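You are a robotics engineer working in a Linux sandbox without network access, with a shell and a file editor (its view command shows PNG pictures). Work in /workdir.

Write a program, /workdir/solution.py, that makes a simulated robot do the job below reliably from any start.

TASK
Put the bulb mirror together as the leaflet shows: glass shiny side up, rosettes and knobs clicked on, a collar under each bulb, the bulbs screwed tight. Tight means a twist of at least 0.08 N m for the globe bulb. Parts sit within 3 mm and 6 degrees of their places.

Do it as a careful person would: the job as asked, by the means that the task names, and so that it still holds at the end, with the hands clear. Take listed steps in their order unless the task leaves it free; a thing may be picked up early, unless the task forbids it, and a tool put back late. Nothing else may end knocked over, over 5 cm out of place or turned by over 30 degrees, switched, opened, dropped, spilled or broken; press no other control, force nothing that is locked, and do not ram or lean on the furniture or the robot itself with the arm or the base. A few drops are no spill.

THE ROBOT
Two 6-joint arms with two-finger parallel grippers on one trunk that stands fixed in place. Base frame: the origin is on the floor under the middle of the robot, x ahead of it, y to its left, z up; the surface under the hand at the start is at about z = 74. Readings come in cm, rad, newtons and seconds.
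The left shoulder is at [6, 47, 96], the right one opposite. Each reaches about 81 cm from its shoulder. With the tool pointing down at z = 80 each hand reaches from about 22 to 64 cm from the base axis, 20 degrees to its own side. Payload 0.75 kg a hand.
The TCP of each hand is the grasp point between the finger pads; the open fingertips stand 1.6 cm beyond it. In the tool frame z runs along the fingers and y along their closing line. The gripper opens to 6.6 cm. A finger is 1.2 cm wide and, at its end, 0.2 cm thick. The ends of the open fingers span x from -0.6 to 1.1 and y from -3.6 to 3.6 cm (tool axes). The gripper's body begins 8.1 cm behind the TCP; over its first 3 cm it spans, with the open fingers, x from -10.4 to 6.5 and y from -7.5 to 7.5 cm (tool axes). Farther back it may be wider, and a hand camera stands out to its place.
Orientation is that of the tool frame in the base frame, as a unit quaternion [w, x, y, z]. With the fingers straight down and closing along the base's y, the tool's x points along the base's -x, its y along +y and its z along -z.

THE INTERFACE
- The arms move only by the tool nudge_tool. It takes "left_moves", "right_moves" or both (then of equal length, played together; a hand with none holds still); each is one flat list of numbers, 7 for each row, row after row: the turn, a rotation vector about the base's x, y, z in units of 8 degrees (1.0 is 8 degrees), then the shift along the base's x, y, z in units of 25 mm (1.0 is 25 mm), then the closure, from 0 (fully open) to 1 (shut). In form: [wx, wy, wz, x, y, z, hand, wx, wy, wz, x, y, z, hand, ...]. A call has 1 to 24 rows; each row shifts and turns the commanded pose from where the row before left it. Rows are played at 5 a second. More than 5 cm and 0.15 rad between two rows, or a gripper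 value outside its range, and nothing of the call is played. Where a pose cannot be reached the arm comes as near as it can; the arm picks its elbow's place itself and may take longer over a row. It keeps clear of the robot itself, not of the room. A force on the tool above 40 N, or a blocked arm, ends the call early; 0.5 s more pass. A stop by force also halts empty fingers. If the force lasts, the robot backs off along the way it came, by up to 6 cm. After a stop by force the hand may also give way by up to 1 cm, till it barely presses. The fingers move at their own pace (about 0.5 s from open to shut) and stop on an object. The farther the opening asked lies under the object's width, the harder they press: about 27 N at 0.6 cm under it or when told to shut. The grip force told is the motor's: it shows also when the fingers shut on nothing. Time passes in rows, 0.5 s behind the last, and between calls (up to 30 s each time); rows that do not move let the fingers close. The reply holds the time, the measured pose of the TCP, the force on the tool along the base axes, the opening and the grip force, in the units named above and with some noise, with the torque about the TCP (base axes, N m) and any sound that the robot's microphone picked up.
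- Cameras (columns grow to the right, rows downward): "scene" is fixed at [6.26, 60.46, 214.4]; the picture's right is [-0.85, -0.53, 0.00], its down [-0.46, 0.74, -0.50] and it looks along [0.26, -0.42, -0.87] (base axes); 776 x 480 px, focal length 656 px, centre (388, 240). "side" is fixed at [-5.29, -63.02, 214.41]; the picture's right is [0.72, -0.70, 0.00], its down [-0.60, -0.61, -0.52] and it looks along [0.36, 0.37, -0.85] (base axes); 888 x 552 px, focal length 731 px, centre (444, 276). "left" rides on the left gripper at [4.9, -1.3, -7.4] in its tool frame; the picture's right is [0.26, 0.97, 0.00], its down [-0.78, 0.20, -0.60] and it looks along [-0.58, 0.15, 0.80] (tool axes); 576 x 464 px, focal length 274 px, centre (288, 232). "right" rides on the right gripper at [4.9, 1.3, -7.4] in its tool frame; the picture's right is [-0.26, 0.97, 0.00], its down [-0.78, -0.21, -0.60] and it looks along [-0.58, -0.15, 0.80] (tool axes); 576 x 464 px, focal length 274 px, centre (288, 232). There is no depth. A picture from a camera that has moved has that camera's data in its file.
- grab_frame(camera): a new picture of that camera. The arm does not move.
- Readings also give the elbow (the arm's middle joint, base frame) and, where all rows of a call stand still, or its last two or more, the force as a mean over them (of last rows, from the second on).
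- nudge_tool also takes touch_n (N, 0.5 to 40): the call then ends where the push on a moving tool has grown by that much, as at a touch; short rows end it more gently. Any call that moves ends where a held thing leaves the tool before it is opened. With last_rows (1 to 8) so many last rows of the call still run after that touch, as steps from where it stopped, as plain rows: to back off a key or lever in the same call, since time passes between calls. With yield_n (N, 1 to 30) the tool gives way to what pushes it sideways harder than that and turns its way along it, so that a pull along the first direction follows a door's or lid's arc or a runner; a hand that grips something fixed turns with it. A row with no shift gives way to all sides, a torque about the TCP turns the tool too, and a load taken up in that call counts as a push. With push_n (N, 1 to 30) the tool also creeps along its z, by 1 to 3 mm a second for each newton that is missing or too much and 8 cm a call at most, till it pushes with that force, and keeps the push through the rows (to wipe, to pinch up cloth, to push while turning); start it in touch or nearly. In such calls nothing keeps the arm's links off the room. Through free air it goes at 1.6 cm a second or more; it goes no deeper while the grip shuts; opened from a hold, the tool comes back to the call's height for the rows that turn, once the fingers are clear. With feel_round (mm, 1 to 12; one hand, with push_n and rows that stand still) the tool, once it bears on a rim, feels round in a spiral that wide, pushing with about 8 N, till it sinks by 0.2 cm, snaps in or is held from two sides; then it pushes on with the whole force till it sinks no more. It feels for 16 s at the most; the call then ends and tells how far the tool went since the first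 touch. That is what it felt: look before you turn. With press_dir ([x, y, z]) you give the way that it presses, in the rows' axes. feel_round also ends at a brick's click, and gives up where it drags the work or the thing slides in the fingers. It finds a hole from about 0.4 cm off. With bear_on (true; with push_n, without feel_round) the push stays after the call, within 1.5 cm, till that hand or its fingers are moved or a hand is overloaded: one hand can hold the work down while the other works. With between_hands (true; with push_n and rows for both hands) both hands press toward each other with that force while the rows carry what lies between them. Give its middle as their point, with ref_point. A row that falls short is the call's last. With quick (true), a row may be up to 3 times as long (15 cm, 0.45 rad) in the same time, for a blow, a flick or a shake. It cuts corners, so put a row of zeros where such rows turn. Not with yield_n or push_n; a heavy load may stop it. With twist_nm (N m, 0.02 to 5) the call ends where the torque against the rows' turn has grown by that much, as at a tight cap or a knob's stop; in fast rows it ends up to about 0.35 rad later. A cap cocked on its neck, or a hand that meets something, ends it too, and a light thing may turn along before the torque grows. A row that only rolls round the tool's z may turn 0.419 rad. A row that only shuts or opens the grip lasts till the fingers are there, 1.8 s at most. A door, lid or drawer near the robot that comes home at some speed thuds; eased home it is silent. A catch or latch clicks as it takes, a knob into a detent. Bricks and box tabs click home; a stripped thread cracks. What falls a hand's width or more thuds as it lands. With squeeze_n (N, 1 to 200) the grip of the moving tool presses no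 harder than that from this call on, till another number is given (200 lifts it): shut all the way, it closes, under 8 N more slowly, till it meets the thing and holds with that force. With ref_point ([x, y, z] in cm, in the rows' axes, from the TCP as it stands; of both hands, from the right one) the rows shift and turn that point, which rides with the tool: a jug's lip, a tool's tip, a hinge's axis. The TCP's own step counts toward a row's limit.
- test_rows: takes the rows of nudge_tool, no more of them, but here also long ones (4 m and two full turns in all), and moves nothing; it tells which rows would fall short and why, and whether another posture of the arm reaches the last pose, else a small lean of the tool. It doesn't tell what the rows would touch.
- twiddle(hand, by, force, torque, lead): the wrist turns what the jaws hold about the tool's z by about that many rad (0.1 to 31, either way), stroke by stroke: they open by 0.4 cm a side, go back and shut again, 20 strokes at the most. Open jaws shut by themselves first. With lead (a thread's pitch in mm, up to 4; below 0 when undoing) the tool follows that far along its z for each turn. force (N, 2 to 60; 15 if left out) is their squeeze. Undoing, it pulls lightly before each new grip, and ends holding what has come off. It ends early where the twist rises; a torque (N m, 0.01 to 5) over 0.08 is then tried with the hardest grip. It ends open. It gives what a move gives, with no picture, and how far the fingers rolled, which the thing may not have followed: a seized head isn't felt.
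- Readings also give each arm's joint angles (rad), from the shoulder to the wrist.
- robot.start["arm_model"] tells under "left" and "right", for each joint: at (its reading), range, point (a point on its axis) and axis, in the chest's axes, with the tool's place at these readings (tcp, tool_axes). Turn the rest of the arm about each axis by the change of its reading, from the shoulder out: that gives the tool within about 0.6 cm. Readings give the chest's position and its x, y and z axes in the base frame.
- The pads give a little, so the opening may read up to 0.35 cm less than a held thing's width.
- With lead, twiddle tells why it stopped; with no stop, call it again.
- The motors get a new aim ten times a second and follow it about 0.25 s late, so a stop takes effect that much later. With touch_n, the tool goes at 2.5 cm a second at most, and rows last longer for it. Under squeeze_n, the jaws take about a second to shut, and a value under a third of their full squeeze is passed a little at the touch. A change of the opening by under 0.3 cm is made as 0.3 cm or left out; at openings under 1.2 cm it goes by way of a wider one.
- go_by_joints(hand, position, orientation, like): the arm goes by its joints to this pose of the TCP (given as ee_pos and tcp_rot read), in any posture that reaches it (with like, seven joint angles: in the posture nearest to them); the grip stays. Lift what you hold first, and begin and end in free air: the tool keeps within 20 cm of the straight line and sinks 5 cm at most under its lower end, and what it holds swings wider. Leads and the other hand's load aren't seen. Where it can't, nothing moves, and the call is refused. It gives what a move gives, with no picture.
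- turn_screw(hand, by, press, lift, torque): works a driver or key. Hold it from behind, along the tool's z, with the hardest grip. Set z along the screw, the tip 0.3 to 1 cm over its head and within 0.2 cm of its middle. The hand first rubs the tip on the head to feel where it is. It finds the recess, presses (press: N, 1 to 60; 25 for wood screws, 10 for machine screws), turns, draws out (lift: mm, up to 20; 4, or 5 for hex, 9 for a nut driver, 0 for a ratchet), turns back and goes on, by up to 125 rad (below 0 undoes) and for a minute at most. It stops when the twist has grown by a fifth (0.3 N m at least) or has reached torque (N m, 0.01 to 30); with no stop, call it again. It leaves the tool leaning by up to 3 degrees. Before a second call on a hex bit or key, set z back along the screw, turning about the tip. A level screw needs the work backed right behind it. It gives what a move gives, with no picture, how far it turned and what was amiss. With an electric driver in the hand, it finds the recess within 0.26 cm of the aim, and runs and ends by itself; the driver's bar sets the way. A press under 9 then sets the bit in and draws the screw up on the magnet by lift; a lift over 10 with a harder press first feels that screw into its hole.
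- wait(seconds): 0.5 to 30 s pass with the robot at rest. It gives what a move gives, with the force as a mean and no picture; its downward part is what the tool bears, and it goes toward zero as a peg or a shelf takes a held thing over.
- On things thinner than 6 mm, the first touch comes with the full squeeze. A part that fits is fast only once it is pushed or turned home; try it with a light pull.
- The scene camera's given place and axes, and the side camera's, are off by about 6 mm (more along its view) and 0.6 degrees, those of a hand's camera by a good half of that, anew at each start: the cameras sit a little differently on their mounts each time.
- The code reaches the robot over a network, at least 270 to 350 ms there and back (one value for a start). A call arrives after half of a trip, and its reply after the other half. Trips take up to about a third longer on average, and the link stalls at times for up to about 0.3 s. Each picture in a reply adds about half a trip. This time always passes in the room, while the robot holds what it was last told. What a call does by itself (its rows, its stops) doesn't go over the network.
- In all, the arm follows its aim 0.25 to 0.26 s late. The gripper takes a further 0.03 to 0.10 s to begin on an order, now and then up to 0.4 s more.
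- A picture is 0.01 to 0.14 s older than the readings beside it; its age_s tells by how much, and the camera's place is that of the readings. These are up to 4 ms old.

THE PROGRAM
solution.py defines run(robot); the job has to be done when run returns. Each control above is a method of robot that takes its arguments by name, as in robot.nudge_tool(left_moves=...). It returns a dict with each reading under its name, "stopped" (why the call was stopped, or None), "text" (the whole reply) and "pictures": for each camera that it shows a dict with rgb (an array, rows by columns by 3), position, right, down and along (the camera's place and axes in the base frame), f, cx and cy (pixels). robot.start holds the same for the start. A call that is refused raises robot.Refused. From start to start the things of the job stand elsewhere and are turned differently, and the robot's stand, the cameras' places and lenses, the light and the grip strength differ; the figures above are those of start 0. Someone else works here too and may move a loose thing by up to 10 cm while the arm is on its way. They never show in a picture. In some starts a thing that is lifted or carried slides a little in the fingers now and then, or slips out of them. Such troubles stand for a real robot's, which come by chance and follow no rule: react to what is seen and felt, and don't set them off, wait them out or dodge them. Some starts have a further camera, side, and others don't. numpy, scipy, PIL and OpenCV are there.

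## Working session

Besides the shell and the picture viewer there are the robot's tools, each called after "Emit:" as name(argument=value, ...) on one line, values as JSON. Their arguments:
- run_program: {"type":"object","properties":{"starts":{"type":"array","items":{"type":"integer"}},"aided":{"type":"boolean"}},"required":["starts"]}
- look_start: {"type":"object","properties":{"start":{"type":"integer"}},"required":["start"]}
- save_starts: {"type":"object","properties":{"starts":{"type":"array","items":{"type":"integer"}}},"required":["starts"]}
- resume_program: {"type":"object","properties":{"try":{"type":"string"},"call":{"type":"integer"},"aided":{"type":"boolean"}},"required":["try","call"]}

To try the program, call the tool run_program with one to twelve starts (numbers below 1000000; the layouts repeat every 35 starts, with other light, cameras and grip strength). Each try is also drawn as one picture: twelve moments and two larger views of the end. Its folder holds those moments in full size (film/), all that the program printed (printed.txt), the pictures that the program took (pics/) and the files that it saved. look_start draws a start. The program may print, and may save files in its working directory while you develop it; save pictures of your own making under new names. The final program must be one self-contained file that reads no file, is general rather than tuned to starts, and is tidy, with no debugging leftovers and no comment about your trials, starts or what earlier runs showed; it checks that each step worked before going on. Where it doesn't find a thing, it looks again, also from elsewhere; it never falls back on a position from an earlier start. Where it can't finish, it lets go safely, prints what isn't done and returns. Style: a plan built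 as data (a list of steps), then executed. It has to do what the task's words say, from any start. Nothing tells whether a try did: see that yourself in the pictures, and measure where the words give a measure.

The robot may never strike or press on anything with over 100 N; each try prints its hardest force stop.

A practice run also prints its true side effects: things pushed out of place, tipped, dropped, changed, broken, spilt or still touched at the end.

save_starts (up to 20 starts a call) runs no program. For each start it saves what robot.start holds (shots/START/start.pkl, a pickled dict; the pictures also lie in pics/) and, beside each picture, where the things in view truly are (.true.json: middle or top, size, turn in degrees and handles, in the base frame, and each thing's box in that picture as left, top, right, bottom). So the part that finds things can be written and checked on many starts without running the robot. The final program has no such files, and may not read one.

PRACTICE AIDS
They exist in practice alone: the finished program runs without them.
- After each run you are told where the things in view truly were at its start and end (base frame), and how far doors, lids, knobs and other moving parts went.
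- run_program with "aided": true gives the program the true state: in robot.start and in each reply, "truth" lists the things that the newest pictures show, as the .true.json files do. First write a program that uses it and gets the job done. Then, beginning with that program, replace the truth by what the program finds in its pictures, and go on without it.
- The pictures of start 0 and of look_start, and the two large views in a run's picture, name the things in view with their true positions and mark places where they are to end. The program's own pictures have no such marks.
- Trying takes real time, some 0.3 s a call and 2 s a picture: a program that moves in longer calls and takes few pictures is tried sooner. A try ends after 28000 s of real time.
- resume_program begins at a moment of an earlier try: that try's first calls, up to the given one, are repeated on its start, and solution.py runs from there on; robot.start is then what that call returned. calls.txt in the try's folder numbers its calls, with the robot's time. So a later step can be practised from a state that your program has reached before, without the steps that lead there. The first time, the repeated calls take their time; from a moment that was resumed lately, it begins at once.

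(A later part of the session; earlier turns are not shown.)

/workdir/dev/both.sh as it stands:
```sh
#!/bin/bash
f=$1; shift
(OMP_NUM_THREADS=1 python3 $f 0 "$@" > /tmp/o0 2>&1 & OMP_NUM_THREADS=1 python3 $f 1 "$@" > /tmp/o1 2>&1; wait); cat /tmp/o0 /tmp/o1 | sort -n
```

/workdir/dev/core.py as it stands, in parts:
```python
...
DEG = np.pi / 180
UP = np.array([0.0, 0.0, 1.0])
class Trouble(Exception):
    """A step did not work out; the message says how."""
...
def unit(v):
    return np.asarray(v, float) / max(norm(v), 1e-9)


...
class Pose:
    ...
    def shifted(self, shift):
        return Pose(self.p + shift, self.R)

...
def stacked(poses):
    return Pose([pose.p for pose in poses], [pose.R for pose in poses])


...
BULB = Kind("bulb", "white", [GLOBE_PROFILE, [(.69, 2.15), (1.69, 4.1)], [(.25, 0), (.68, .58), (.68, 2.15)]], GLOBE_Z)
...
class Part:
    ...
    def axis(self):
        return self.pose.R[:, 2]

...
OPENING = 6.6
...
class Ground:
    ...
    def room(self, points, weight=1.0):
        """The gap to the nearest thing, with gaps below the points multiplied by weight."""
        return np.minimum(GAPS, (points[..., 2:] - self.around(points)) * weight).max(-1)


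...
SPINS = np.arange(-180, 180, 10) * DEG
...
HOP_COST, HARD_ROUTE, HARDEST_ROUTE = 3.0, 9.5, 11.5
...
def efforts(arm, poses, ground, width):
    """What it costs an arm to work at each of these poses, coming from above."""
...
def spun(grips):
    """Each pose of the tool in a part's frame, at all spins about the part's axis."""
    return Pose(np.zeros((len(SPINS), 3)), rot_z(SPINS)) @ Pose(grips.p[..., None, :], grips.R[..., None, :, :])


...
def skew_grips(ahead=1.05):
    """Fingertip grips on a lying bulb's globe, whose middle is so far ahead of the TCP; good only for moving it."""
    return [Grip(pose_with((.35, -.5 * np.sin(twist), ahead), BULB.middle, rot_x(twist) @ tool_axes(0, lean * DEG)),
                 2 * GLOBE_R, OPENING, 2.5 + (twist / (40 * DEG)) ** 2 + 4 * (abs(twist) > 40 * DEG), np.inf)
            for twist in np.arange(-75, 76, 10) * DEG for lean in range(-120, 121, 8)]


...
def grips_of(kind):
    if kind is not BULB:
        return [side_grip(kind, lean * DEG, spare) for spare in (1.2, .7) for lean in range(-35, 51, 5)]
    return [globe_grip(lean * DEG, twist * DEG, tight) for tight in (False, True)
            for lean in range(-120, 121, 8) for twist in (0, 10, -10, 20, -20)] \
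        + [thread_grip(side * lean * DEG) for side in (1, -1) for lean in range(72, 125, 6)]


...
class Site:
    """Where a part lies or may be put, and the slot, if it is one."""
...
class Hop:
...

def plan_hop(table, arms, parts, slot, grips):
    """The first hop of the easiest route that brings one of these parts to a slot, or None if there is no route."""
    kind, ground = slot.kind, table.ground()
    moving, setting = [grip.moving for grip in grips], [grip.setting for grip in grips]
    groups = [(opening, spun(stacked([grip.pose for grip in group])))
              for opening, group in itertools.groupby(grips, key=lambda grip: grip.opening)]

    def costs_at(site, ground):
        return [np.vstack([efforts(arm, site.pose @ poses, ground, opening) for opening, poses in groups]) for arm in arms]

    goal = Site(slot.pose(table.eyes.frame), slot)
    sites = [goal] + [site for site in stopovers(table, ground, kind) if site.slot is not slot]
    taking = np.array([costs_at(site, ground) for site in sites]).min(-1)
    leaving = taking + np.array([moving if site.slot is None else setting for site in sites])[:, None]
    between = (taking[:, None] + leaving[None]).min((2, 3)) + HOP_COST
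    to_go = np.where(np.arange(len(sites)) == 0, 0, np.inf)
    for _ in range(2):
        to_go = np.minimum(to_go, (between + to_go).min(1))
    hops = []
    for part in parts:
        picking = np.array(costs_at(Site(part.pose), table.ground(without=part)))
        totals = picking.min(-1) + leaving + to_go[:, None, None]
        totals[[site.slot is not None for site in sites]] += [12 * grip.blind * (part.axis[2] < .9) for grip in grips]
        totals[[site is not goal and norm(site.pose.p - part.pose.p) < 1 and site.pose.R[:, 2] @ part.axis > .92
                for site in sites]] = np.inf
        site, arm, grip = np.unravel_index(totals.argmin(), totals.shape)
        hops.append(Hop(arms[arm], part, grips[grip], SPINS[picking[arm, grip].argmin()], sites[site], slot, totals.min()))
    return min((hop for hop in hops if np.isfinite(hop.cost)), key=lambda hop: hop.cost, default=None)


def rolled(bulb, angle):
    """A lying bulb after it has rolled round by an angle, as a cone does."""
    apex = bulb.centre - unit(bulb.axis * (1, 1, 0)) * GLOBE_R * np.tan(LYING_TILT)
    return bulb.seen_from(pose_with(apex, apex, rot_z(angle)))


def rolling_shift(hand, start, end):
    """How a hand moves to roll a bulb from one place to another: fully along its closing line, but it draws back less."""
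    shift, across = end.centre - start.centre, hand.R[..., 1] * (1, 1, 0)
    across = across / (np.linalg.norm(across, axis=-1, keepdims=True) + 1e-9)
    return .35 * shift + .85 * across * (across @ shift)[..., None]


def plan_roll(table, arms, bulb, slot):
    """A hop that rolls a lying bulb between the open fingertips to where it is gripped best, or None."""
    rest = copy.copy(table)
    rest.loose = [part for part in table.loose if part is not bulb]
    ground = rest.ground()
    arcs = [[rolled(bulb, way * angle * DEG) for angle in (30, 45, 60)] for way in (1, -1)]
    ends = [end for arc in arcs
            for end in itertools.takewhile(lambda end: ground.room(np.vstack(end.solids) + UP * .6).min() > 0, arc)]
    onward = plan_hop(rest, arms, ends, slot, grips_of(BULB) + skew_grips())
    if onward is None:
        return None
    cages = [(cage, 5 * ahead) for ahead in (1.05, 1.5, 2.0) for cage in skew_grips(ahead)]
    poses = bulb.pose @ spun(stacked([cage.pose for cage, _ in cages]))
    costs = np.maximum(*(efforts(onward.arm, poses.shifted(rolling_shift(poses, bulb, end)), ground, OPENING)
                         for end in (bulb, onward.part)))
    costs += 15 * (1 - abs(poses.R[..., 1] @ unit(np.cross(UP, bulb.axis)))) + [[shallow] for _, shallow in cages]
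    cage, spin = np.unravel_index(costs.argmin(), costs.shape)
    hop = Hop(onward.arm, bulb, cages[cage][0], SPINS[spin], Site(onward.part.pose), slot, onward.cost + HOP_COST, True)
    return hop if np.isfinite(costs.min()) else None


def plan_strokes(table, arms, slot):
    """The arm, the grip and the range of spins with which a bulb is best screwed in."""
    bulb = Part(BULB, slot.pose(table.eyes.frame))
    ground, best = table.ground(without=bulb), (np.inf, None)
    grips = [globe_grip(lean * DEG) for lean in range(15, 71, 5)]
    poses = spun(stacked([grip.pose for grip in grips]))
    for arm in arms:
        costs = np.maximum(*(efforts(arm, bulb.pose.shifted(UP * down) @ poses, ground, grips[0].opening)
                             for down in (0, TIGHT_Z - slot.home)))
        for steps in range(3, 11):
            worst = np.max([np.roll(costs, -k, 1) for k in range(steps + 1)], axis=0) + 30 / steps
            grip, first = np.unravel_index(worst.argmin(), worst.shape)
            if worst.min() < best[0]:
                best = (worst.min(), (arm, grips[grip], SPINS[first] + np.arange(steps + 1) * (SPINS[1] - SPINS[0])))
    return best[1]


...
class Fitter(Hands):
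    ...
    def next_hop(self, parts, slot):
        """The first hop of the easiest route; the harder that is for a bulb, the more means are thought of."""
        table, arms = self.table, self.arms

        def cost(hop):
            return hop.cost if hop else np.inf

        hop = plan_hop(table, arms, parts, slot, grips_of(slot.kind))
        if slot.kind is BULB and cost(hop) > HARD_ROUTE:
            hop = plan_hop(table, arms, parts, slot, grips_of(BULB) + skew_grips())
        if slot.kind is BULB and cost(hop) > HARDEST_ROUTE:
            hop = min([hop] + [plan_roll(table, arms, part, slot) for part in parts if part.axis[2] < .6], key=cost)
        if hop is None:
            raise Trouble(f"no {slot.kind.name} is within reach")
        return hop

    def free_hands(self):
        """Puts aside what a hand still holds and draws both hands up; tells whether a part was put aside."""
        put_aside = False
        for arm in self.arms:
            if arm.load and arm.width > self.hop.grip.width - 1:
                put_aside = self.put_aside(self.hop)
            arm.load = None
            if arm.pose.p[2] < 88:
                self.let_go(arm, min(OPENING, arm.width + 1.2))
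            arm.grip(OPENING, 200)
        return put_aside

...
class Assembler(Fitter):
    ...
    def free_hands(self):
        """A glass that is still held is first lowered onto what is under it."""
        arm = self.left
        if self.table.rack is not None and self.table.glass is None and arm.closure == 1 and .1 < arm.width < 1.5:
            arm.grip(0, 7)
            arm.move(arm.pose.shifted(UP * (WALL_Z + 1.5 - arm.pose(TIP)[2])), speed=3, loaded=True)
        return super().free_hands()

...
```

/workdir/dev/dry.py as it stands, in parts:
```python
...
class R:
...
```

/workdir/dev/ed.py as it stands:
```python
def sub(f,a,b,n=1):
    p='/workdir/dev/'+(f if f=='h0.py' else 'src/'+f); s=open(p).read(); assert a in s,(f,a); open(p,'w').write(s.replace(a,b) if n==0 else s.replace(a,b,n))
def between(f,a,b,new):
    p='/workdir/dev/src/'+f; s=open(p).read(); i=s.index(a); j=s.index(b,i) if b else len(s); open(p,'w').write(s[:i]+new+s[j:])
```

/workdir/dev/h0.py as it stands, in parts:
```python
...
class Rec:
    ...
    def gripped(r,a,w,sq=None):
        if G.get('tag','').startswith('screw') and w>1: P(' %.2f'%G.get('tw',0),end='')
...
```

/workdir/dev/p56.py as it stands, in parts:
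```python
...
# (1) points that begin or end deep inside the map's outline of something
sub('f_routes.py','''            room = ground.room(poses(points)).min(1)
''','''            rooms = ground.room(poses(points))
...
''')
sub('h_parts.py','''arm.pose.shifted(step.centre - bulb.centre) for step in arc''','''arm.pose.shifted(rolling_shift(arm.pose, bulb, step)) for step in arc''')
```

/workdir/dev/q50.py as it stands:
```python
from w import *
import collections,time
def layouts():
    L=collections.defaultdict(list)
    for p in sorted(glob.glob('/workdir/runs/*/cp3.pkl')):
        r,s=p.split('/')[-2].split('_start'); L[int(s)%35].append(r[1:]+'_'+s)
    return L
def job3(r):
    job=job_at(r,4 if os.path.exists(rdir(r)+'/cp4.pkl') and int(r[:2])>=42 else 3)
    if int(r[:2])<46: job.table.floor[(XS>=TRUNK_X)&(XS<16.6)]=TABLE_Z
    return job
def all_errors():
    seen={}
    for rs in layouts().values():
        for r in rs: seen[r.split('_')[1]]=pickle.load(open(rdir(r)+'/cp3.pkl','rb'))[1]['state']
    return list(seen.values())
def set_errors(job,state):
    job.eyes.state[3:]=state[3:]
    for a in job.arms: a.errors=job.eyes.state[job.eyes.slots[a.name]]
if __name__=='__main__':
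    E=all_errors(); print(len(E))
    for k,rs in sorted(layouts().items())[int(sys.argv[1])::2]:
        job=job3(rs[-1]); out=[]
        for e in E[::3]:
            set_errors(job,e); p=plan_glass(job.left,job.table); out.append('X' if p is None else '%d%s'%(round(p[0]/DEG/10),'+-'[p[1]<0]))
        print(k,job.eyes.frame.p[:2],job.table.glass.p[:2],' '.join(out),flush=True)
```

```bash
cd /workdir/dev; time ./both.sh q62.py
```

```text
48_108 (71.3, -12.6) direct None
48_108 (71.3, -12.6) roll [ 71.3 -12.6  76.4] a159 tw25 -> [ 72.3 -19.1  76.4] a-141 cost 12.6 True 7s
48_108 (71.3, -12.6) s z [ 0.6   0.42 -0.68] y [0.04 0.83 0.55] ball [ 0.35 -0.21  2.  ] [0.03 0.85 3.09] [6.05 3.47]
48_221 (74.9, -21.6) direct [ 74.9 -21.6  76.4] a-18 tw0 -> [ 48.8 -28.8  77. ] a-60 cost 20.9 False
48_221 (74.9, -21.6) roll None 6s
48_221 (76.2, -30.9) direct [ 76.2 -30.9  76.4] a136 tw35 -> [ 47.2 -27.2  77. ] a150 cost 11.1 False
48_221 (76.2, -30.9) roll [ 76.2 -30.9  76.4] a136 tw25 -> [ 74.6 -33.9  76.4] a166 cost 7.6 True 8s
48_221 (76.2, -30.9) s z [ 0.69  0.01 -0.73] y [0.38 0.85 0.37] ball [ 0.35 -0.21  1.05] [0.66 0.41 1.13] [6.05 4.79]
48_227 (65.5, -24.3) direct [ 65.5 -24.3  76.4] a-161 tw5 -> [ 39.  -34.4  77. ] a-90 cost 13.5 False
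48_227 (65.5, -24.3) roll None 8s
48_232 (73.2, -19.6) direct [ 73.2 -19.6  76.4] a120 tw45 -> [ 44.3 -22.2  77. ] a30 cost 14.8 False
48_232 (73.2, -19.6) roll [ 73.2 -19.6  76.4] a120 tw45 -> [ 69.9 -25.3  76.4] a180 cost 4.7 True 8s
48_232 (73.2, -19.6) s z [ 0.65  0.19 -0.74] y [0.28 0.84 0.46] ball [ 0.35 -0.35  1.5 ] [1.39 0.78 1.51] [3.95 3.13]
48_238 (72.9, -22.3) direct [ 72.9 -22.3  76.4] a-19 tw-65 -> [ 44.  -35.2  77. ] a-90 cost 15.2 False
48_238 (72.9, -22.3) roll None 8s
48_239 (76.4, -27.7) direct [ 76.4 -27.7  76.4] a108 tw45 -> [ 47.7 -22.2  77. ] a150 cost 16.5 False
48_239 (76.4, -27.7) roll [ 76.4 -27.7  76.4] a108 tw45 -> [ 72.  -32.6  76.4] a168 cost 8.4 True 7s
48_239 (76.4, -27.7) s z [ 0.71  0.14 -0.69] y [-0.52  0.76 -0.39] ball [ 0.35 -0.35  2.  ] [ 3.37 -0.08 -0.82] [ 5.85 20.95]
48_240 (63.8, -15.9) direct [ 63.8 -15.9  76.4] a144 tw35 -> [ 37.7 -27.9  77. ] a150 cost 9.7 False
48_240 (63.8, -15.9) roll [ 63.8 -15.9  76.4] a144 tw45 -> [ 62.6 -20.8  76.4] a-171 cost 5.0 True 10s
48_240 (63.8, -15.9) s z [ 0.31  0.5  -0.81] y [-0.09  0.86  0.5 ] ball [ 0.35 -0.35  1.05] [1.52 0.46 1.12] [0.17 0.12]
real	1m1.035s
user	1m50.055s
sys	0m9.255s
```

```bash
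cd /workdir/dev; cat src/g_hands.py
```

```text
# ---------------------------------------------------------------- moving about and looking

PARK = np.array([25, 55, 105])
SURE, UNSURE = .78, .77
CALIBRATION_LOOKS = [(-10, 2, 102, 0, 0, 0), (-10, 4, 92, 0, -10, 0), (-10, 10, 92, -50, 10, 0),
                     (-6, 16, 90, -70, 20, 0), (8, 12, 90, -30, 10, -90), (-12, -2, 88, -30, 15, 80)]
LEFT_LOOKS = [(-9, 32, 24, -10, 0, 0), (-9, 30, 22, -70, 0, 0), (5, 32, 32, 0, 0, 0), (5, 30, 28, -60, 0, 0),
              (-10, 38, 26, 40, 0, 0)]
RIGHT_LOOKS = [(-8, -33, 26, 0, 0, 0), (-8, -31, 24, 60, 0, 0), (6, -44, 28, -35, 0, 0), (6, -33, 28, 45, 0, 0),
               (20, -36, 28, -10, 5, 0), (20, -33, 28, 30, 10, 0), (16, -36, 26, 15, 30, 130), (10, -42, 27, 0, 20, -120)]
FRAME_LOOKS = [(-5, 6, 28, -20, 0, 0), (4, 8, 26, -70, 5, 0), (-5, -6, 28, 20, 0, 0), (4, -8, 26, 70, 5, 0)]
RIM_LOOKS = [(-17, 20, 26, -60, 0, 0), (-5, 50, 30, 20, 0, 0), (20, 32, 30, -10, 10, 0),
             (-17, -20, 26, 60, 0, 0), (-8, -52, 30, -30, 0, 0), (26, -40, 28, 0, 20, 0)]


class Hands:
    """Both arms, with what they know of the table."""

    def __init__(self, robot):
        self.robot = robot
        self.arms = self.left, self.right = Arm(robot, "left"), Arm(robot, "right")
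        self.eyes = Eyes(robot, {arm.name: arm for arm in self.arms})
        self.table = Table(self.eyes)
        self.first_place = None

    def travel(self, arm, q, speed=26.0):
        if q is None:
            raise Trouble(f"the {arm.name} arm cannot get there")
        if arm.astray and arm.pose.p[2] > 84:
            arm.jump(arm.joints)
        load = arm.load.solids if arm.load else []
        arm.follow(plan_way(arm, q, self.table.ground(), load)[1:], speed)

    def park(self, arm):
        place = PARK * (1, arm.side, 1)
        if norm(arm.pose.p - place) > 5:
            self.travel(arm, arm.solve(Pose(place, tool_axes(0))))

    def go(self, arm, q):
        """Takes one arm through free air to a posture, with the other one out of the way."""
        self.park(self.left if arm is self.right else self.right)
        self.travel(arm, q)

    def look(self, arm):
        return self.eyes.look(arm, lambda view: self.table.landmarks(view, [arm.load.seen_from(view.tool)] if arm.load else []))

    def look_round(self, looks):
        """Pictures of places (u, v) of the frame's axes, each from a distance, an azimuth, a lean and a roll."""
        views = []
        for u, v, distance, *angles in looks:
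            arm = self.left if v > 0 else self.right
            q = plan_look(arm, self.table.ground(), self.eyes.frame((u, v, 75.5)), distance, *np.array(angles) * DEG)
            if q is not None:
                arm.closure = arm.closure if arm.load else 0
                self.go(arm, q)
                views.append(self.look(arm))
        return views

    def calibrate_cameras(self):
        for arm in self.arms:
            for azimuth in (0, 25, -20):
                arm.jump(arm.solve(Pose((48, 56 * arm.side, 108), tool_axes(azimuth * DEG * arm.side, 55 * DEG))))
                views = []
                for width in (3.4, OPENING):
                    arm.grip(width)
                    views.append((self.eyes.grab(arm.name), arm.width))
                if self.eyes.calibrate_mount(arm, views):
                    break

    def calibrate_arms(self):
        """Finds the frame, then learns each arm's errors from pictures of it."""
        for place in find_frame(self.eyes.grab("scene")):
            self.eyes.guess_frame(place)
            self.table.assume_floor()
            if self.look_from(self.left, *CALIBRATION_LOOKS[0]).registered:
                break
        for arm in self.arms:
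            views = [self.look_from(arm, *look) for look in CALIBRATION_LOOKS[arm is self.left:]]
            if sum(view.registered for view in views) < 3:
                raise Trouble(f"the {arm.name} hand does not see the frame")
        self.first_place = self.eyes.frame.p

    def check_frame(self):
        """Looks at the frame, unless it has been seen since it was last touched."""
        arm = min(self.arms, key=lambda arm: arm.pose.p[2])
        for look in FRAME_LOOKS:
            if self.eyes.in_doubt and look[1] * arm.side > 0:
                self.look_round([look])
        if self.eyes.in_doubt:
            self.follow_frame()

    def follow_frame(self):
        """Finds the frame again, in case it has been moved."""
        self.eyes.doubt_frame(.7)
        if any(view.registered for view in self.look_round(FRAME_LOOKS[::2])):
            return
        for arm in self.arms:
            self.park(arm)
        for place in [*find_frame(self.eyes.grab("scene")), self.eyes.state[:3].copy()]:
            self.eyes.guess_frame(place)
            if sum(view.registered for view in self.look_round(FRAME_LOOKS)) > 1:
                return
        raise Trouble("the frame cannot be found")

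    def look_from(self, arm, u, v, z, azimuth, lean, roll):
        """A picture with the tool at a place over the frame, or as near to it as the arm comes with ease."""
        place = self.eyes.frame((u, v * arm.side, z))
        R = tool_axes(azimuth * DEG * arm.side, lean * DEG, -roll * DEG * arm.side)
        inward = unit((arm.shoulder - place) * (1, 1, 0))
        postures = (arm.solve(Pose(place + inward * back, R)) for back in range(40))
        self.go(arm, next((q for q in postures if q is not None and q[2] > .6), None))
        return self.look(arm)

    def map_table(self):
        """Finds the glass and the loose parts, and maps what stays put. Bulbs are in the way, so all are looked for now."""
        left, right = self.look_round(LEFT_LOOKS), self.look_round(RIGHT_LOOKS)
        frame, table = self.eyes.frame, self.table
        self.spot_glass(left)
        table.loose = self.spot(left, (ROSETTE, WHITE_KNOB, ORANGE_KNOB), 1) + self.spot(right, (COLLAR, BULB, STAND), -1)
        table.floor = map_floor(left + right, frame, table.solids())
        table.loose = [table.at_rest(part) for part in table.loose]
        if len(self.sure_parts(BULB)) < len(BULB_SLOTS):
            self.search(BULB)
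            table.floor = map_floor(left + right, frame, table.solids())

    def spot_glass(self, views):
        middle = self.eyes.frame.p[:2]
        guesses = find_glass(views, middle + (-22, 10), middle + (34, 58), GLASS_RACK_Z + GLASS_THICK)
        pose, share = fit_glass(views, guesses, (.4, .4, .15, .003, .003, .03))
        self.table.loose_glass = pose if share > .5 else None
        if share > .5 and self.table.rack is None:
            self.table.rack = Pose(pose.p * (1, 1, 0), pose.R)

    def spot(self, views, kinds, side):
        """The loose parts of these kinds in pictures of one side of the table (1 or -1), or of all of it (0)."""
        frame, mounted = self.eyes.frame, self.table.mounted()
        covers = [solid for part in mounted for solid in part.solids]
        views = [view.without(covers + [frame(solid) for solid in SOCKET_SOLIDS + sum(SEAT_SOLIDS, [])], 1) for view in views]
        low, high = frame.p[:2] + (-26, 17 if side > 0 else -62), frame.p[:2] + (35, -17 if side < 0 else 58)
        parts = [part for kind in kinds for part in find_parts(views, kind, frame, low, high)]
        loose = distinct(mounted + [part for part in parts if part.match > .5 and part.kind is not STAND])
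        return [part for part in parts if part in loose or part.kind is STAND]

    def look_near(self, point):
        """Two pictures of a point from close by."""
        u, v, _ = self.eyes.frame.inverse()(point)
        bearing = heading(point - (self.left if v > 0 else self.right).shoulder) / DEG
        return self.look_round([(u, v, 20, bearing + turn, 0, 0) for turn in (-35, 35)])

    def look_closer(self, part):
        """Replaces a part of which the pictures left a doubt by what near ones show, if they show it."""
        table, views = self.table, self.look_near(part.centre)
        table.loose.remove(part)
        seen = settle_on(views, part.kind, part.centre, self.eyes.frame)
        if seen.match > .55:
            table.loose.append(table.at_rest(Part(seen.kind, seen.pose, max(seen.match, SURE))))

    def search(self, kind):
        """Looks again for the parts of a kind, ever more widely, till all that are still needed are found."""
        table, views = self.table, []
        side = -1 if kind in (COLLAR, BULB) else 1
        near, far = (LEFT_LOOKS, RIGHT_LOOKS)[::side]
        for looks, region in ((near, side), (FRAME_LOOKS, 0), (RIM_LOOKS + far, 0)):
            views += self.look_round(looks)
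            others = [part for part in table.loose if part.kind is not kind]
            found = distinct(self.spot(views, [kind], region) + [part for part in others if part.kind is not STAND])
            table.loose = others + [table.at_rest(part) for part in found if part.kind is kind]
            if len(self.sure_parts(kind)) >= len(table.missing(kind)):
                break

    def sure_parts(self, kind):
        """The loose parts of a kind, no more than are needed; while some are lacking, doubtful ones get a closer look."""
        needed = len(self.table.missing(kind))
        while True:
            parts = distinct([part for part in self.table.loose if part.kind is kind])[:needed]
            doubtful = [part for part in parts if part.match < SURE]
            if not doubtful:
                return parts
            self.look_closer(doubtful[0])
```

```bash
cd /workdir/runs; for d in 048_*; do echo "== $d"; cat $d/printed.txt | cut -c1-200 | head -12; grep -n "hop\|roll\|ROLLED" $d/detail.txt | cut -c1-170 | tail -14; done 2>&1 | head -260
```

```text
== 048_start108
@285 set the bulb at (-6.0, -14.8): no bulb is within reach
@378 left [] cpu 169
78:  hop right [ 41.1 -29.   77.4] t70 a-0 m0.81 lean 40 tw 0 open 5.7 -> [41.7 -6.1 78.4] cost 4.1 @240
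85:  hop left [41.7 -6.1 83.8] m1.00 lean 32 tw 0 open 5.7 -> goal cost 0.5 @261
95:  hop None @285
96:  hop None @285
101:  hop None @309
102:  hop None @309
103:  hop right [ 71.5 -18.3  76.3] t71 a-152 m0.88 lean 32 tw -10 open 5.2 -> goal cost 8.5 @309
104:  roll [ 71.1 -12.8  76.3] t71 a158 m0.88 -> a-152 cost 11.5
110:  ROLLED [ 71.4 -18.2  76.4] t71 a-152 m0.77 @322
112:  hop right [ 71.8 -16.7  76.3] t69 a-153 m0.95 lean -24 tw 0 open 5.2 -> [ 36.6 -27.   75.3] cost 16.6 @326
113:  hop right [ 71.8 -16.7  76.3] t69 a-153 m0.95 lean -24 tw 5 open 6.6 -> [ 36.6 -27.   75.3] cost 14.5 @326
114:  hop right [ 73.2 -18.5  76.3] t69 a-133 m0.95 lean -24 tw -5 open 6.6 -> [ 36.6 -27.   75.3] cost 13.7 @326
115:  roll [ 71.8 -16.7  76.3] t69 a-153 m0.95 -> a-133 cost 16.7
122:  hop right [ 40.6 -29.3  77.3] t70 a-57 m0.81 lean 32 tw 0 open 5.7 -> goal cost 0.5 @350
== 048_start143
@297 set the bulb at (-6.0, -14.8): no bulb is within reach
@392 left [] cpu 165
72:  hop right [ 67.6 -34.2  76.5] t76 a43 m0.78 lean 80 tw 20 open 5.2 -> [ 39.8 -33.   75.3] cost 11.5 @231
73:  hop right [ 67.6 -34.2  76.5] t76 a43 m0.78 lean 80 tw 25 open 6.6 -> [ 41.7 -32.4  75.3] cost 10.8 @231
80:  hop right [ 39.1 -27.8  77.4] t71 a120 m0.84 lean 40 tw 0 open 5.7 -> [41.9 -6.3 78.4] cost 4.2 @252
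87:  hop left [41.9 -6.3 83.8] m1.00 lean 32 tw 0 open 5.7 -> goal cost 0.5 @275
97:  hop None @297
98:  hop None @297
103:  hop None @321
104:  hop None @321
105:  hop right [ 71.5 -18.4  76.4] t71 a-151 m0.88 lean 32 tw -10 open 5.2 -> goal cost 8.8 @321
106:  roll [ 71.1 -12.9  76.4] t71 a159 m0.88 -> a-151 cost 11.8
112:  ROLLED [ 71.4 -18.4  76.4] t71 a-152 m0.77 @335
114:  hop right [ 71.8 -17.   76.4] t67 a-151 m0.99 lean -16 tw -10 open 5.2 -> [ 41.7 -25.6  75.3] cost 14.9 @339
115:  hop right [ 71.8 -17.   76.4] t67 a-151 m0.99 lean -24 tw -5 open 6.6 -> [ 36.3 -27.   75.3] cost 13.3 @339
122:  hop right [ 40.5 -29.5  77.4] t69 a-56 m0.78 lean 32 tw 0 open 5.7 -> goal cost 0.5 @362
== 048_start178
@289 set the bulb at (-6.0, -14.8): no bulb is within reach
@386 left [] cpu 180
96:  hop None @289
97:  hop None @289
102:  hop right [ 70.4 -13.3  77. ] t71 a161 m0.85 lean -48 tw 20 open 5.2 -> [ 42.  -32.4  75.3] cost 14.4 @313
103:  hop right [ 70.4 -13.3  77. ] t71 a161 m0.85 lean 48 tw -15 open 6.6 -> [ 36.  -29.   75.3] cost 11.6 @313
106:  hop None @319
107:  hop right [ 71.  -12.9  76.5] t71 a159 m0.78 lean 24 tw 45 open 6.6 -> [ 42.  -32.4  75.3] cost 15.4 @319
108:  hop right [ 71.4 -18.4  76.5] t71 a-151 m0.78 lean 32 tw -10 open 5.2 -> goal cost 8.7 @319
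109:  roll [ 71.  -12.9  76.5] t71 a159 m0.78 -> a-151 cost 11.7
115:  ROLLED [ 71.5 -18.3  76.4] t71 a-152 m0.77 @334
117:  hop right [ 71.8 -16.9  76.4] t60 a-144 m0.99 lean -8 tw 10 open 5.2 -> goal cost 14.2 @338
118:  hop right [ 71.8 -16.9  76.4] t60 a-144 m0.99 lean -16 tw -5 open 6.6 -> [ 36.6 -27.   75.3] cost 14.2 @338
119:  hop None @338
120:  roll None
127:  hop right [ 40.7 -29.   77.4] t70 a-57 m0.78 lean 32 tw 0 open 5.7 -> goal cost 0.5 @361
== 048_start213
@295 set the bulb at (-6.0, -14.8): no bulb is within reach
@362 sits_in no
@378 sits_in no
@399 set the bulb at (-6.0, -14.8): the bulb is not at its place
@487 left [] cpu 209
103:  hop right [ 70.4 -13.2  76.9] t71 a161 m0.88 lean 40 tw -20 open 5.2 -> goal cost 14.2 @319
104:  hop right [ 70.4 -13.2  76.9] t71 a161 m0.88 lean 48 tw -15 open 6.6 -> [ 36.  -29.   75.3] cost 12.0 @319
107:  hop right [ 71.  -12.9  76.6] t72 a159 m0.78 lean -40 tw 20 open 5.2 -> [ 40.  -33.   75.3] cost 17.9 @325
108:  hop right [ 71.  -12.9  76.6] t72 a159 m0.78 lean 24 tw 45 open 6.6 -> [ 42.  -32.4  75.3] cost 15.2 @325
109:  hop right [ 71.4 -18.4  76.6] t72 a-151 m0.78 lean 32 tw -10 open 5.2 -> goal cost 8.0 @325
110:  roll [ 71.  -12.9  76.6] t72 a159 m0.78 -> a-151 cost 11.0
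116:  ROLLED [ 71.4 -18.3  76.5] t72 a-151 m0.77 @339
118:  hop right [ 71.7 -16.7  76.4] t61 a-144 m0.91 lean -8 tw -10 open 5.2 -> goal cost 14.2 @343
119:  hop right [ 71.7 -16.7  76.4] t61 a-144 m0.91 lean -8 tw -10 open 5.2 -> goal cost 14.2 @343
120:  hop right [ 70.7 -14.6  76.4] t61 a-164 m0.91 lean -16 tw 15 open 6.6 -> [ 42.  -25.6  75.3] cost 15.1 @343
121:  roll [ 71.7 -16.7  76.4] t61 a-144 m0.91 -> a-164 cost 18.1
147:  hop right [45.2 -6.4 79.6] t71 a-86 m0.80 lean -24 tw -20 open 5.2 -> [ 36.  -29.   75.3] cost 13.2 @441
148:  hop right [45.2 -6.4 79.6] t71 a-86 m0.80 lean 56 tw -35 open 6.6 -> [ 36.  -29.   75.3] cost 7.3 @441
155:  hop right [ 40.9 -29.   77.4] t68 a0 m0.78 lean 40 tw 0 open 5.7 -> goal cost 0.6 @463
== 048_start221
@321 set the bulb at (-6.0, -14.8): no bulb is within reach
@376 left [] cpu 134
73:  hop right [ 74.8 -21.6  76.4] t70 a-18 m0.78 lean 96 tw 0 open 2.6 -> [ 58.2 -26.5  75.3] cost 31.3 @239
74:  hop right [ 74.8 -21.6  76.4] t70 a-18 m0.78 lean 96 tw 0 open 2.6 -> [ 58.2 -26.5  75.3] cost 31.3 @239
75:  hop right [ 73.8 -23.6  76.4] t70 a-38 m0.78 lean 104 tw -25 open 6.6 -> [ 50.8 -24.5  75.3] cost 17.4 @239
76:  roll [ 74.8 -21.6  76.4] t70 a-18 m0.78 -> a-38 cost 20.4
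82:  ROLLED [ 73.6 -23.6  76.6] t69 a-38 m0.77 @252
84:  hop None @256
85:  hop right [ 74.8 -21.7  76.5] t64 a-26 m0.78 lean 96 tw -5 open 6.6 -> [ 50.8 -24.5  75.3] cost 21.1 @256
86:  hop None @256
87:  roll None
94:  hop right [ 55.5 -24.6  77.4] t69 a-1 m0.78 lean 56 tw 0 open 5.7 -> [ 46.1 -11.   78.4] cost 6.3 @277
101:  hop left [ 46.2 -11.   83.8] m1.00 lean 48 tw 0 open 5.7 -> goal cost 1.2 @298
111:  hop None @321
112:  hop None @321
117:  hop right [ 63.3 -30.5  77.4] t91 a130 m0.85 lean 56 tw 20 open 5.7 -> goal cost 5.4 @345
== 048_start227
@266 set the bulb at (-6.0, -14.8): no bulb is within reach
@377 left [] cpu 141
16:  hop right [ 56.8 -32.4  80.3] m0.96 lean 32 tw 0 open 5.7 -> [36.5 12.3 78.4] cost 4.1 @84
23:  hop left [36.5 12.3 83.8] m1.00 lean 32 tw 0 open 5.7 -> goal cost 0.6 @105
33:  hop right [ 49.8 -25.9  80.3] m0.87 lean 32 tw 0 open 5.7 -> goal cost 0.7 @127
43:  hop right [ 49.8 -32.4  80.3] m0.82 lean 48 tw 0 open 5.7 -> goal cost 1.3 @149
53:  hop right [ 47.1 -45.4  76.7] t79 a-75 m0.78 lean 80 tw 0 open 5.7 -> [ 31.5 -29.2  75.3] cost 4.4 @174
58:  hop right [ 36.6 -29.2  77.4] t69 a-1 m0.82 lean 40 tw 0 open 5.7 -> goal cost 0.7 @194
68:  hop right [ 66.7 -32.6  76.4] t71 a-62 m0.78 lean 72 tw 10 open 5.7 -> [ 38.9 -31.2  75.3] cost 4.8 @215
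73:  hop right [ 34.3 -28.7  77.3] t71 a151 m0.88 lean 32 tw 0 open 5.7 -> goal cost 0.5 @235
83:  hop None @266
84:  hop None @266
90:  hop None @331
91:  hop right [ 65.4 -24.3  76.4] t71 a-161 m0.85 lean -40 tw -5 open 6.6 -> [ 38.9 -31.2  75.3] cost 12.2 @331
98:  hop right [ 34.6 -28.7  77.4] t99 a155 m0.82 lean 56 tw 10 open 5.7 -> goal cost 2.8 @352
== 048_start232
@298 set the bulb at (-6.0, -14.8): the bulb cannot be set down as it is held
@346 left [] cpu 105
16:  hop right [ 54.2 -21.8  80.3] m0.85 lean 32 tw 0 open 5.7 -> [41.5 -5.3 78.4] cost 3.8 @84
23:  hop left [41.5 -5.3 83.8] m1.00 lean 32 tw 0 open 5.7 -> goal cost 0.2 @109
33:  hop right [ 54.2 -15.2  80.3] m0.79 lean 32 tw 0 open 5.7 -> goal cost 0.4 @130
43:  hop right [ 50.2 -36.7  76.6] t71 a-149 m0.87 lean 32 tw -10 open 5.7 -> [41.6 -5.3 78.4] cost 4.9 @153
50:  hop left [41.6 -5.3 83.8] m1.00 lean 32 tw 0 open 5.7 -> goal cost 0.4 @175
60:  hop right [ 69.9 -32.6  76.4] t71 a-166 m0.86 lean 40 tw 10 open 5.2 -> goal cost 5.5 @197
70:  hop right [ 66.5 -15.1  76.5] t70 a83 m0.78 lean 104 tw 20 open 5.2 -> [ 46.8 -23.   75.3] cost 15.7 @221
71:  hop right [ 66.5 -15.1  76.5] t70 a83 m0.78 lean 96 tw 35 open 6.6 -> [ 46.3 -25.   75.3] cost 12.8 @221
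78:  hop right [ 51.3 -25.   77.4] t69 a-3 m0.80 lean 48 tw 0 open 5.7 -> [41.6 -5.3 78.4] cost 4.8 @243
85:  hop left [41.5 -5.4 83.8] m1.00 lean 32 tw 0 open 5.7 -> goal cost 0.5 @266
95:  hop right [ 73.1 -19.6  76.4] t71 a120 m0.82 lean -80 tw -20 open 5.2 -> [ 54.2 -25.   75.3] cost 22.3 @288
96:  hop right [ 73.1 -19.6  76.4] t71 a120 m0.82 lean 72 tw 45 open 6.6 -> [ 54.2 -25.   75.3] cost 12.1 @288
106:  hop right [ 50.5 -23.9  77.4] t70 a90 m0.79 lean 56 tw 0 open 5.7 -> goal cost 4.6 @322
== 048_start234
@279 set the bulb at (-6.0, -14.8): no bulb is within reach
@329 left [] cpu 130
14:  hop right [ 49.7 -21.3  80.3] m0.81 lean 32 tw 0 open 5.7 -> [ 38.1 -10.5  78.4] cost 4.0 @76
21:  hop left [ 38.1 -10.5  83.8] m1.00 lean 32 tw 0 open 5.7 -> goal cost 0.3 @99
31:  hop right [ 44.3 -30.3  77.4] t71 a-107 m0.81 lean 32 tw 0 open 5.7 -> goal cost 1.7 @125
41:  hop right [ 50.3 -43.3  76.5] t70 a179 m0.79 lean 48 tw 20 open 5.7 -> [ 38.2 -10.5  78.4] cost 8.2 @149
48:  hop left [ 38.2 -10.5  83.8] m1.00 lean 32 tw 0 open 5.7 -> goal cost 0.4 @170
58:  hop right [ 63.6 -26.1  76.6] t68 a77 m0.78 lean -80 tw -10 open 5.7 -> [ 30.8 -34.5  75.3] cost 5.6 @192
63:  hop right [ 35.9 -34.3  77.6] t70 a-0 m0.78 lean 40 tw 0 open 5.7 -> goal cost 0.6 @214
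73:  hop right [ 59.5 -15.7  76.7] t66 a10 m0.78 lean 80 tw -20 open 5.2 -> [ 30.8 -34.5  75.3] cost 10.9 @237
74:  hop right [ 59.5 -15.7  76.7] t66 a10 m0.78 lean 88 tw -15 open 6.6 -> [ 31.3 -32.5  75.3] cost 8.2 @237
81:  hop right [ 35.1 -34.8  77.5] t69 a-38 m0.78 lean 48 tw 0 open 5.7 -> goal cost 1.4 @259
91:  hop None @279
92:  hop None @279
97:  hop right [ 69.4 -28.   76.5] t71 a-179 m0.88 lean 40 tw 0 open 5.7 -> goal cost 1.4 @304
== 048_start236
@353 left [] cpu 122
15:  hop right [ 55.  -27.   80.3] m0.84 lean 32 tw 0 open 5.7 -> [ 39.3 -10.2  78.4] cost 3.9 @80
22:  hop left [ 39.3 -10.2  83.8] m1.00 lean 32 tw 0 open 5.7 -> goal cost 0.2 @102
32:  hop right [ 54.9 -20.3  80.3] m0.87 lean 32 tw 0 open 5.7 -> goal cost 0.4 @124
42:  hop right [ 63.8 -39.4  76.4] t81 a-59 m0.79 lean -104 tw -10 open 5.7 -> [ 42.2 -36.7  75.3] cost 8.7 @146
47:  hop right [ 39.4 -32.1  77.4] t71 a119 m0.81 lean 32 tw 0 open 5.7 -> [ 39.  -10.   78.4] cost 4.0 @168
54:  hop left [ 38.9 -10.   83.8] m1.00 lean 32 tw 0 open 5.7 -> goal cost 0.4 @189
64:  hop right [ 74.4 -31.6  76.5] t71 a163 m0.87 lean 40 tw -10 open 5.7 -> goal cost 3.8 @213
74:  hop right [ 71.5 -21.9  76.5] t70 a-66 m0.78 lean -72 tw -10 open 5.2 -> [ 42.2 -36.7  75.3] cost 10.8 @236
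75:  hop right [ 71.5 -21.9  76.5] t70 a-66 m0.78 lean -72 tw -10 open 5.2 -> [ 42.2 -36.7  75.3] cost 10.8 @236
80:  hop right [ 39.5 -32.2  77.4] t71 a119 m0.85 lean 32 tw 0 open 5.7 -> [38.7 -9.8 78.4] cost 4.1 @259
87:  hop left [38.7 -9.8 83.8] m1.00 lean 32 tw 0 open 5.7 -> goal cost 0.5 @282
97:  hop right [ 54.7 -45.   76.4] t71 a-130 m0.81 lean -96 tw 0 open 2.6 -> [ 42.2 -36.7  75.3] cost 8.0 @305
104:  hop right [ 39.6 -32.2  77.4] t71 a121 m0.82 lean 32 tw 0 open 5.7 -> goal cost 0.6 @328
== 048_start238
@371 left [] cpu 121
17:  hop right [ 54.8 -33.1  80.3] m0.78 lean 48 tw 0 open 5.7 -> [45.7 14.4 78.4] cost 5.2 @88
24:  hop left [45.7 14.4 83.8] m1.00 lean 32 tw 0 open 5.7 -> goal cost 0.4 @109
34:  hop right [ 54.7 -26.5  80.3] m0.82 lean 32 tw 0 open 5.7 -> goal cost 0.4 @134
44:  hop right [ 69.  -39.4  76.7] t69 a54 m0.78 lean 88 tw 0 open 5.7 -> [ 45.8 -28.5  75.3] cost 8.6 @158
49:  hop right [ 50.3 -28.5  77.4] t68 a-2 m0.78 lean 48 tw 0 open 5.7 -> [45.6 14.4 78.4] cost 4.8 @177
56:  hop left [45.6 14.4 83.8] m1.00 lean 32 tw 0 open 5.7 -> goal cost 0.6 @201
66:  hop right [ 71.5 -28.8  76.6] t68 a53 m0.78 lean 96 tw -10 open 5.2 -> [ 45.8 -28.5  75.3] cost 6.9 @227
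71:  hop right [ 50.7 -28.5  77.4] t69 a-2 m0.78 lean 40 tw 0 open 5.7 -> goal cost 0.6 @248
81:  hop right [ 53.9 -51.2  76.8] t71 a-130 m0.78 lean -96 tw 0 open 2.6 -> [ 51.7 -31.9  75.3] cost 11.5 @273
82:  hop right [ 53.9 -51.2  76.8] t71 a-130 m0.78 lean -24 tw -45 open 6.6 -> [ 49.8 -24.5  75.3] cost 9.0 @273
89:  hop right [ 50.3 -29.6  77.5] t70 a-91 m0.82 lean 48 tw 0 open 5.7 -> goal cost 1.6 @294
100:  hop right [ 71.8 -21.3  76.6] t68 a74 m0.78 lean 104 tw 0 open 5.2 -> [ 45.8 -28.5  75.3] cost 11.0 @322
101:  hop right [ 71.8 -21.3  76.6] t68 a74 m0.78 lean -96 tw -5 open 6.6 -> [ 45.8 -28.5  75.3] cost 9.4 @322
108:  hop right [ 50.9 -28.6  77.4] t69 a-2 m0.78 lean 40 tw 0 open 5.7 -> goal cost 0.7 @346
== 048_start239
@278 set the bulb at (-6.0, 14.8): no bulb is within reach
@404 left [] cpu 152
59:  hop right [ 67.3 -34.7  76.4] t71 a-176 m0.84 lean 24 tw -45 open 6.6 -> [ 44.3 -24.1  75.3] cost 7.6 @214
66:  hop right [ 46.9 -28.4  77.4] t70 a-59 m0.78 lean 32 tw 0 open 5.7 -> goal cost 0.3 @237
76:  hop right [ 76.4 -27.9  76.4] t71 a108 m0.82 lean 72 tw 0 open 5.2 -> [ 44.3 -24.1  75.3] cost 40.1 @261
77:  hop right [ 76.4 -27.9  76.4] t71 a108 m0.82 lean 72 tw 45 open 6.6 -> [ 42.3 -27.5  75.3] cost 15.7 @261
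78:  hop right [ 72.3 -31.6  76.4] t71 a158 m0.82 lean 32 tw -10 open 5.2 -> [43.6 -5.4 78.4] cost 9.1 @261
79:  roll [ 76.4 -27.9  76.4] t71 a108 m0.82 -> a158 cost 12.1
85:  ROLLED [ 72.3 -31.3  76.4] t71 a158 m0.77 @274
87:  hop None @278
88:  hop None @278
96:  hop right [ 66.5 -15.2  80.3] m0.78 lean 40 tw 0 open 5.7 -> [43.6 -5.4 78.4] cost 4.1 @312
103:  hop left [43.6 -5.4 83.8] m1.00 lean 32 tw 0 open 5.7 -> goal cost 0.5 @334
113:  hop None @356
114:  hop right [ 76.5 -27.6  76.4] t71 a108 m0.86 lean 72 tw 45 open 6.6 -> [ 42.3 -27.5  75.3] cost 12.5 @356
121:  hop right [ 47.5 -27.4  77.4] t68 a-1 m0.78 lean 40 tw 0 open 5.7 -> goal cost 0.6 @380
== 048_start240
@280 set the bulb at (-6.0, -14.8): no bulb is within reach
@327 set the bulb at (-6.0, -14.8): stopped in row 8 (right hand): the held thing left the tool; the commanded pose is now the measured one
@407 left [] cpu 170
41:  hop right [ 63.8 -24.7  76.4] t70 a-86 m0.78 lean 40 tw 10 open 5.7 -> [38.9 -9.9 78.4] cost 6.1 @144
48:  hop left [38.8 -9.9 83.8] m1.00 lean 32 tw 0 open 5.7 -> goal cost 0.4 @168
58:  hop right [ 67.4 -37.2  76.4] t71 a-116 m0.81 lean 72 tw 0 open 5.7 -> [ 33.3 -35.5  75.3] cost 5.3 @193
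63:  hop right [ 37.8 -32.9  77.3] t70 a30 m0.78 lean 40 tw 0 open 5.7 -> goal cost 0.6 @213
73:  hop right [ 55.9 -43.1  76.4] t70 a-128 m0.78 lean 72 tw 0 open 2.6 -> [ 33.3 -35.5  75.3] cost 11.1 @234
74:  hop right [ 55.9 -43.1  76.4] t70 a-128 m0.78 lean -88 tw 35 open 6.6 -> [ 34.8 -36.9  75.3] cost 10.6 @234
81:  hop right [ 37.2 -32.5  77.4] t71 a61 m0.78 lean 56 tw 0 open 5.7 -> goal cost 4.0 @257
91:  hop None @280
92:  hop None @280
98:  hop None @319
99:  hop right [ 63.7 -15.9  76.4] t71 a144 m0.82 lean -72 tw 45 open 6.6 -> [ 33.3 -35.5  75.3] cost 7.8 @319
108:  hop right [ 64.3 -15.7  76.4] t71 a129 m0.80 lean 90 tw 0 open 2.6 -> [ 40.2 -35.5  75.3] cost 25.5 @360
109:  hop right [ 64.3 -15.7  76.4] t71 a129 m0.80 lean -80 tw 65 open 6.6 -> [ 40.2 -35.5  75.3] cost 9.7 @360
116:  hop right [ 35.4 -32.7  77.3] t71 a178 m0.85 lean 32 tw 10 open 5.7 -> goal cost 1.7 @381
```

```bash
cd /workdir/dev; cp -r src src_bak7; cat > p57.py <<'EOF'
from ed import *
sub('f_routes.py','''def plan_hop(table, arms, parts, slot, grips):
    """The first hop of the easiest route that brings one of these parts to a slot, or None if there is no route."""
''','''def plan_hops(table, arms, parts, slot, grips):
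    """For each of these parts that can be brought to a slot, the first hop of its easiest route."""
''')
sub('f_routes.py','''    return min((hop for hop in hops if np.isfinite(hop.cost)), key=lambda hop: hop.cost, default=None)
''','''    return [hop for hop in hops if np.isfinite(hop.cost)]
''')
between('f_routes.py','def plan_roll(','def plan_strokes(','''def plan_rolls(table, arms, bulb, slot):
    """Hops that roll a lying bulb between the open fingertips to where it can be gripped."""
    rest = copy.copy(table)
    rest.loose = [part for part in table.loose if part is not bulb]
    ground = rest.ground()
    arcs = [[rolled(bulb, way * angle * DEG) for angle in (30, 45, 60)] for way in (1, -1)]
    ends = [end for arc in arcs
            for end in itertools.takewhile(lambda end: ground.room(np.vstack(end.solids) + UP * .6).min() > 0, arc)]
    cages = [(cage, 5 * (ahead - 1)) for ahead in (1.05, 1.5, 2.0) for cage in skew_grips(ahead)]
    poses = bulb.pose @ spun(stacked([cage.pose for cage, _ in cages]))
    across = abs(poses.R[..., 1] @ unit(np.cross(UP, bulb.axis)))
    hops = []
    for onward in plan_hops(rest, arms, ends, slot, grips_of(BULB) + skew_grips()):
        costs = np.maximum(*(efforts(onward.arm, poses.shifted(rolling_shift(poses, bulb, end)), ground, OPENING)
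                             for end in (bulb, onward.part)))
        costs += np.where(across > .55, 15 * (1 - across), np.inf) + [[shallow] for _, shallow in cages]
        cage, spin = np.unravel_index(costs.argmin(), costs.shape)
        cost = onward.cost + HOP_COST + .3 * max(0, costs.min() - 10)
        hops.append(Hop(onward.arm, bulb, cages[cage][0], SPINS[spin], Site(onward.part.pose), slot, cost, True))
    return [hop for hop in hops if np.isfinite(hop.cost)]


''')
between('h_parts.py','''        table, arms = self.table, self.arms

        def cost(hop):''','    def free_hands(','''        table, arms = self.table, self.arms

        def harder_than(limit):
            return slot.kind is BULB and all(hop.cost > limit for hop in hops)

        hops = plan_hops(table, arms, parts, slot, grips_of(slot.kind))
        if harder_than(HARD_ROUTE):
            hops = plan_hops(table, arms, parts, slot, grips_of(BULB) + skew_grips())
        if harder_than(HARDEST_ROUTE):
            hops += [hop for part in parts if part.axis[2] < .6 for hop in plan_rolls(table, arms, part, slot)]
        if not hops:
            raise Trouble(f"no {slot.kind.name} is within reach")
        return min(hops, key=lambda hop: hop.cost)

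''')
EOF
cat ed.py; PYTHONPATH=. python3 p57.py; python3 build.py; grep -n "plan_hop\b\|plan_roll\b" core.py h0.py dry.py q62.py; sed -n '/def plan_rolls/,/def plan_strokes/p' core.py | tail -8
```

```text
def sub(f,a,b,n=1):
    p='/workdir/dev/'+(f if f=='h0.py' else 'src/'+f); s=open(p).read(); assert a in s,(f,a); open(p,'w').write(s.replace(a,b) if n==0 else s.replace(a,b,n))
def between(f,a,b,new):
    p='/workdir/dev/src/'+f; s=open(p).read(); i=s.index(a); j=s.index(b,i) if b else len(s); open(p,'w').write(s[:i]+new+s[j:])
h0.py:57:    hook(None,'plan_hop',lambda h,*a: P('  hop',h and '%s %s lean %.0f tw %.0f open %.1f -> %s cost %.1f'%(h.arm.name,desc(h.part),np.arctan2(-h.grip.pose.R[2,0],-h.grip.pose.R[2,2])/DEG,np.arcsin(h.grip.pose.R[2,1])/DEG,h.grip.opening,'goal' if h.site.slot is h.goal else np.round(h.site.pose.p,1),h.cost),'@%d'%G['rb'].n))
h0.py:58:    hook(None,'plan_roll',lambda h,*a: P('  roll',h and '%s -> a%.0f cost %.1f'%(desc(h.part),heading(h.site.pose.R[:,2])/DEG,h.cost)))
dry.py:37:_ph=core.plan_hop
dry.py:40:core.plan_hop=ph
q62.py:8:    print(r,xy,'direct',d(plan_hop(T,job.arms,[far],BULB_SLOTS[5],grips_of(BULB)+skew_grips())))
q62.py:9:    t=time.time(); h=plan_roll(T,job.arms,far,BULB_SLOTS[5]); print(r,xy,'roll',d(h),'%.0fs'%(time.time()-t))
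        costs += np.where(across > .55, 15 * (1 - across), np.inf) + [[shallow] for _, shallow in cages]
        cage, spin = np.unravel_index(costs.argmin(), costs.shape)
        cost = onward.cost + HOP_COST + .3 * max(0, costs.min() - 10)
        hops.append(Hop(onward.arm, bulb, cages[cage][0], SPINS[spin], Site(onward.part.pose), slot, cost, True))
    return [hop for hop in hops if np.isfinite(hop.cost)]


def plan_strokes(table, arms, slot):
```

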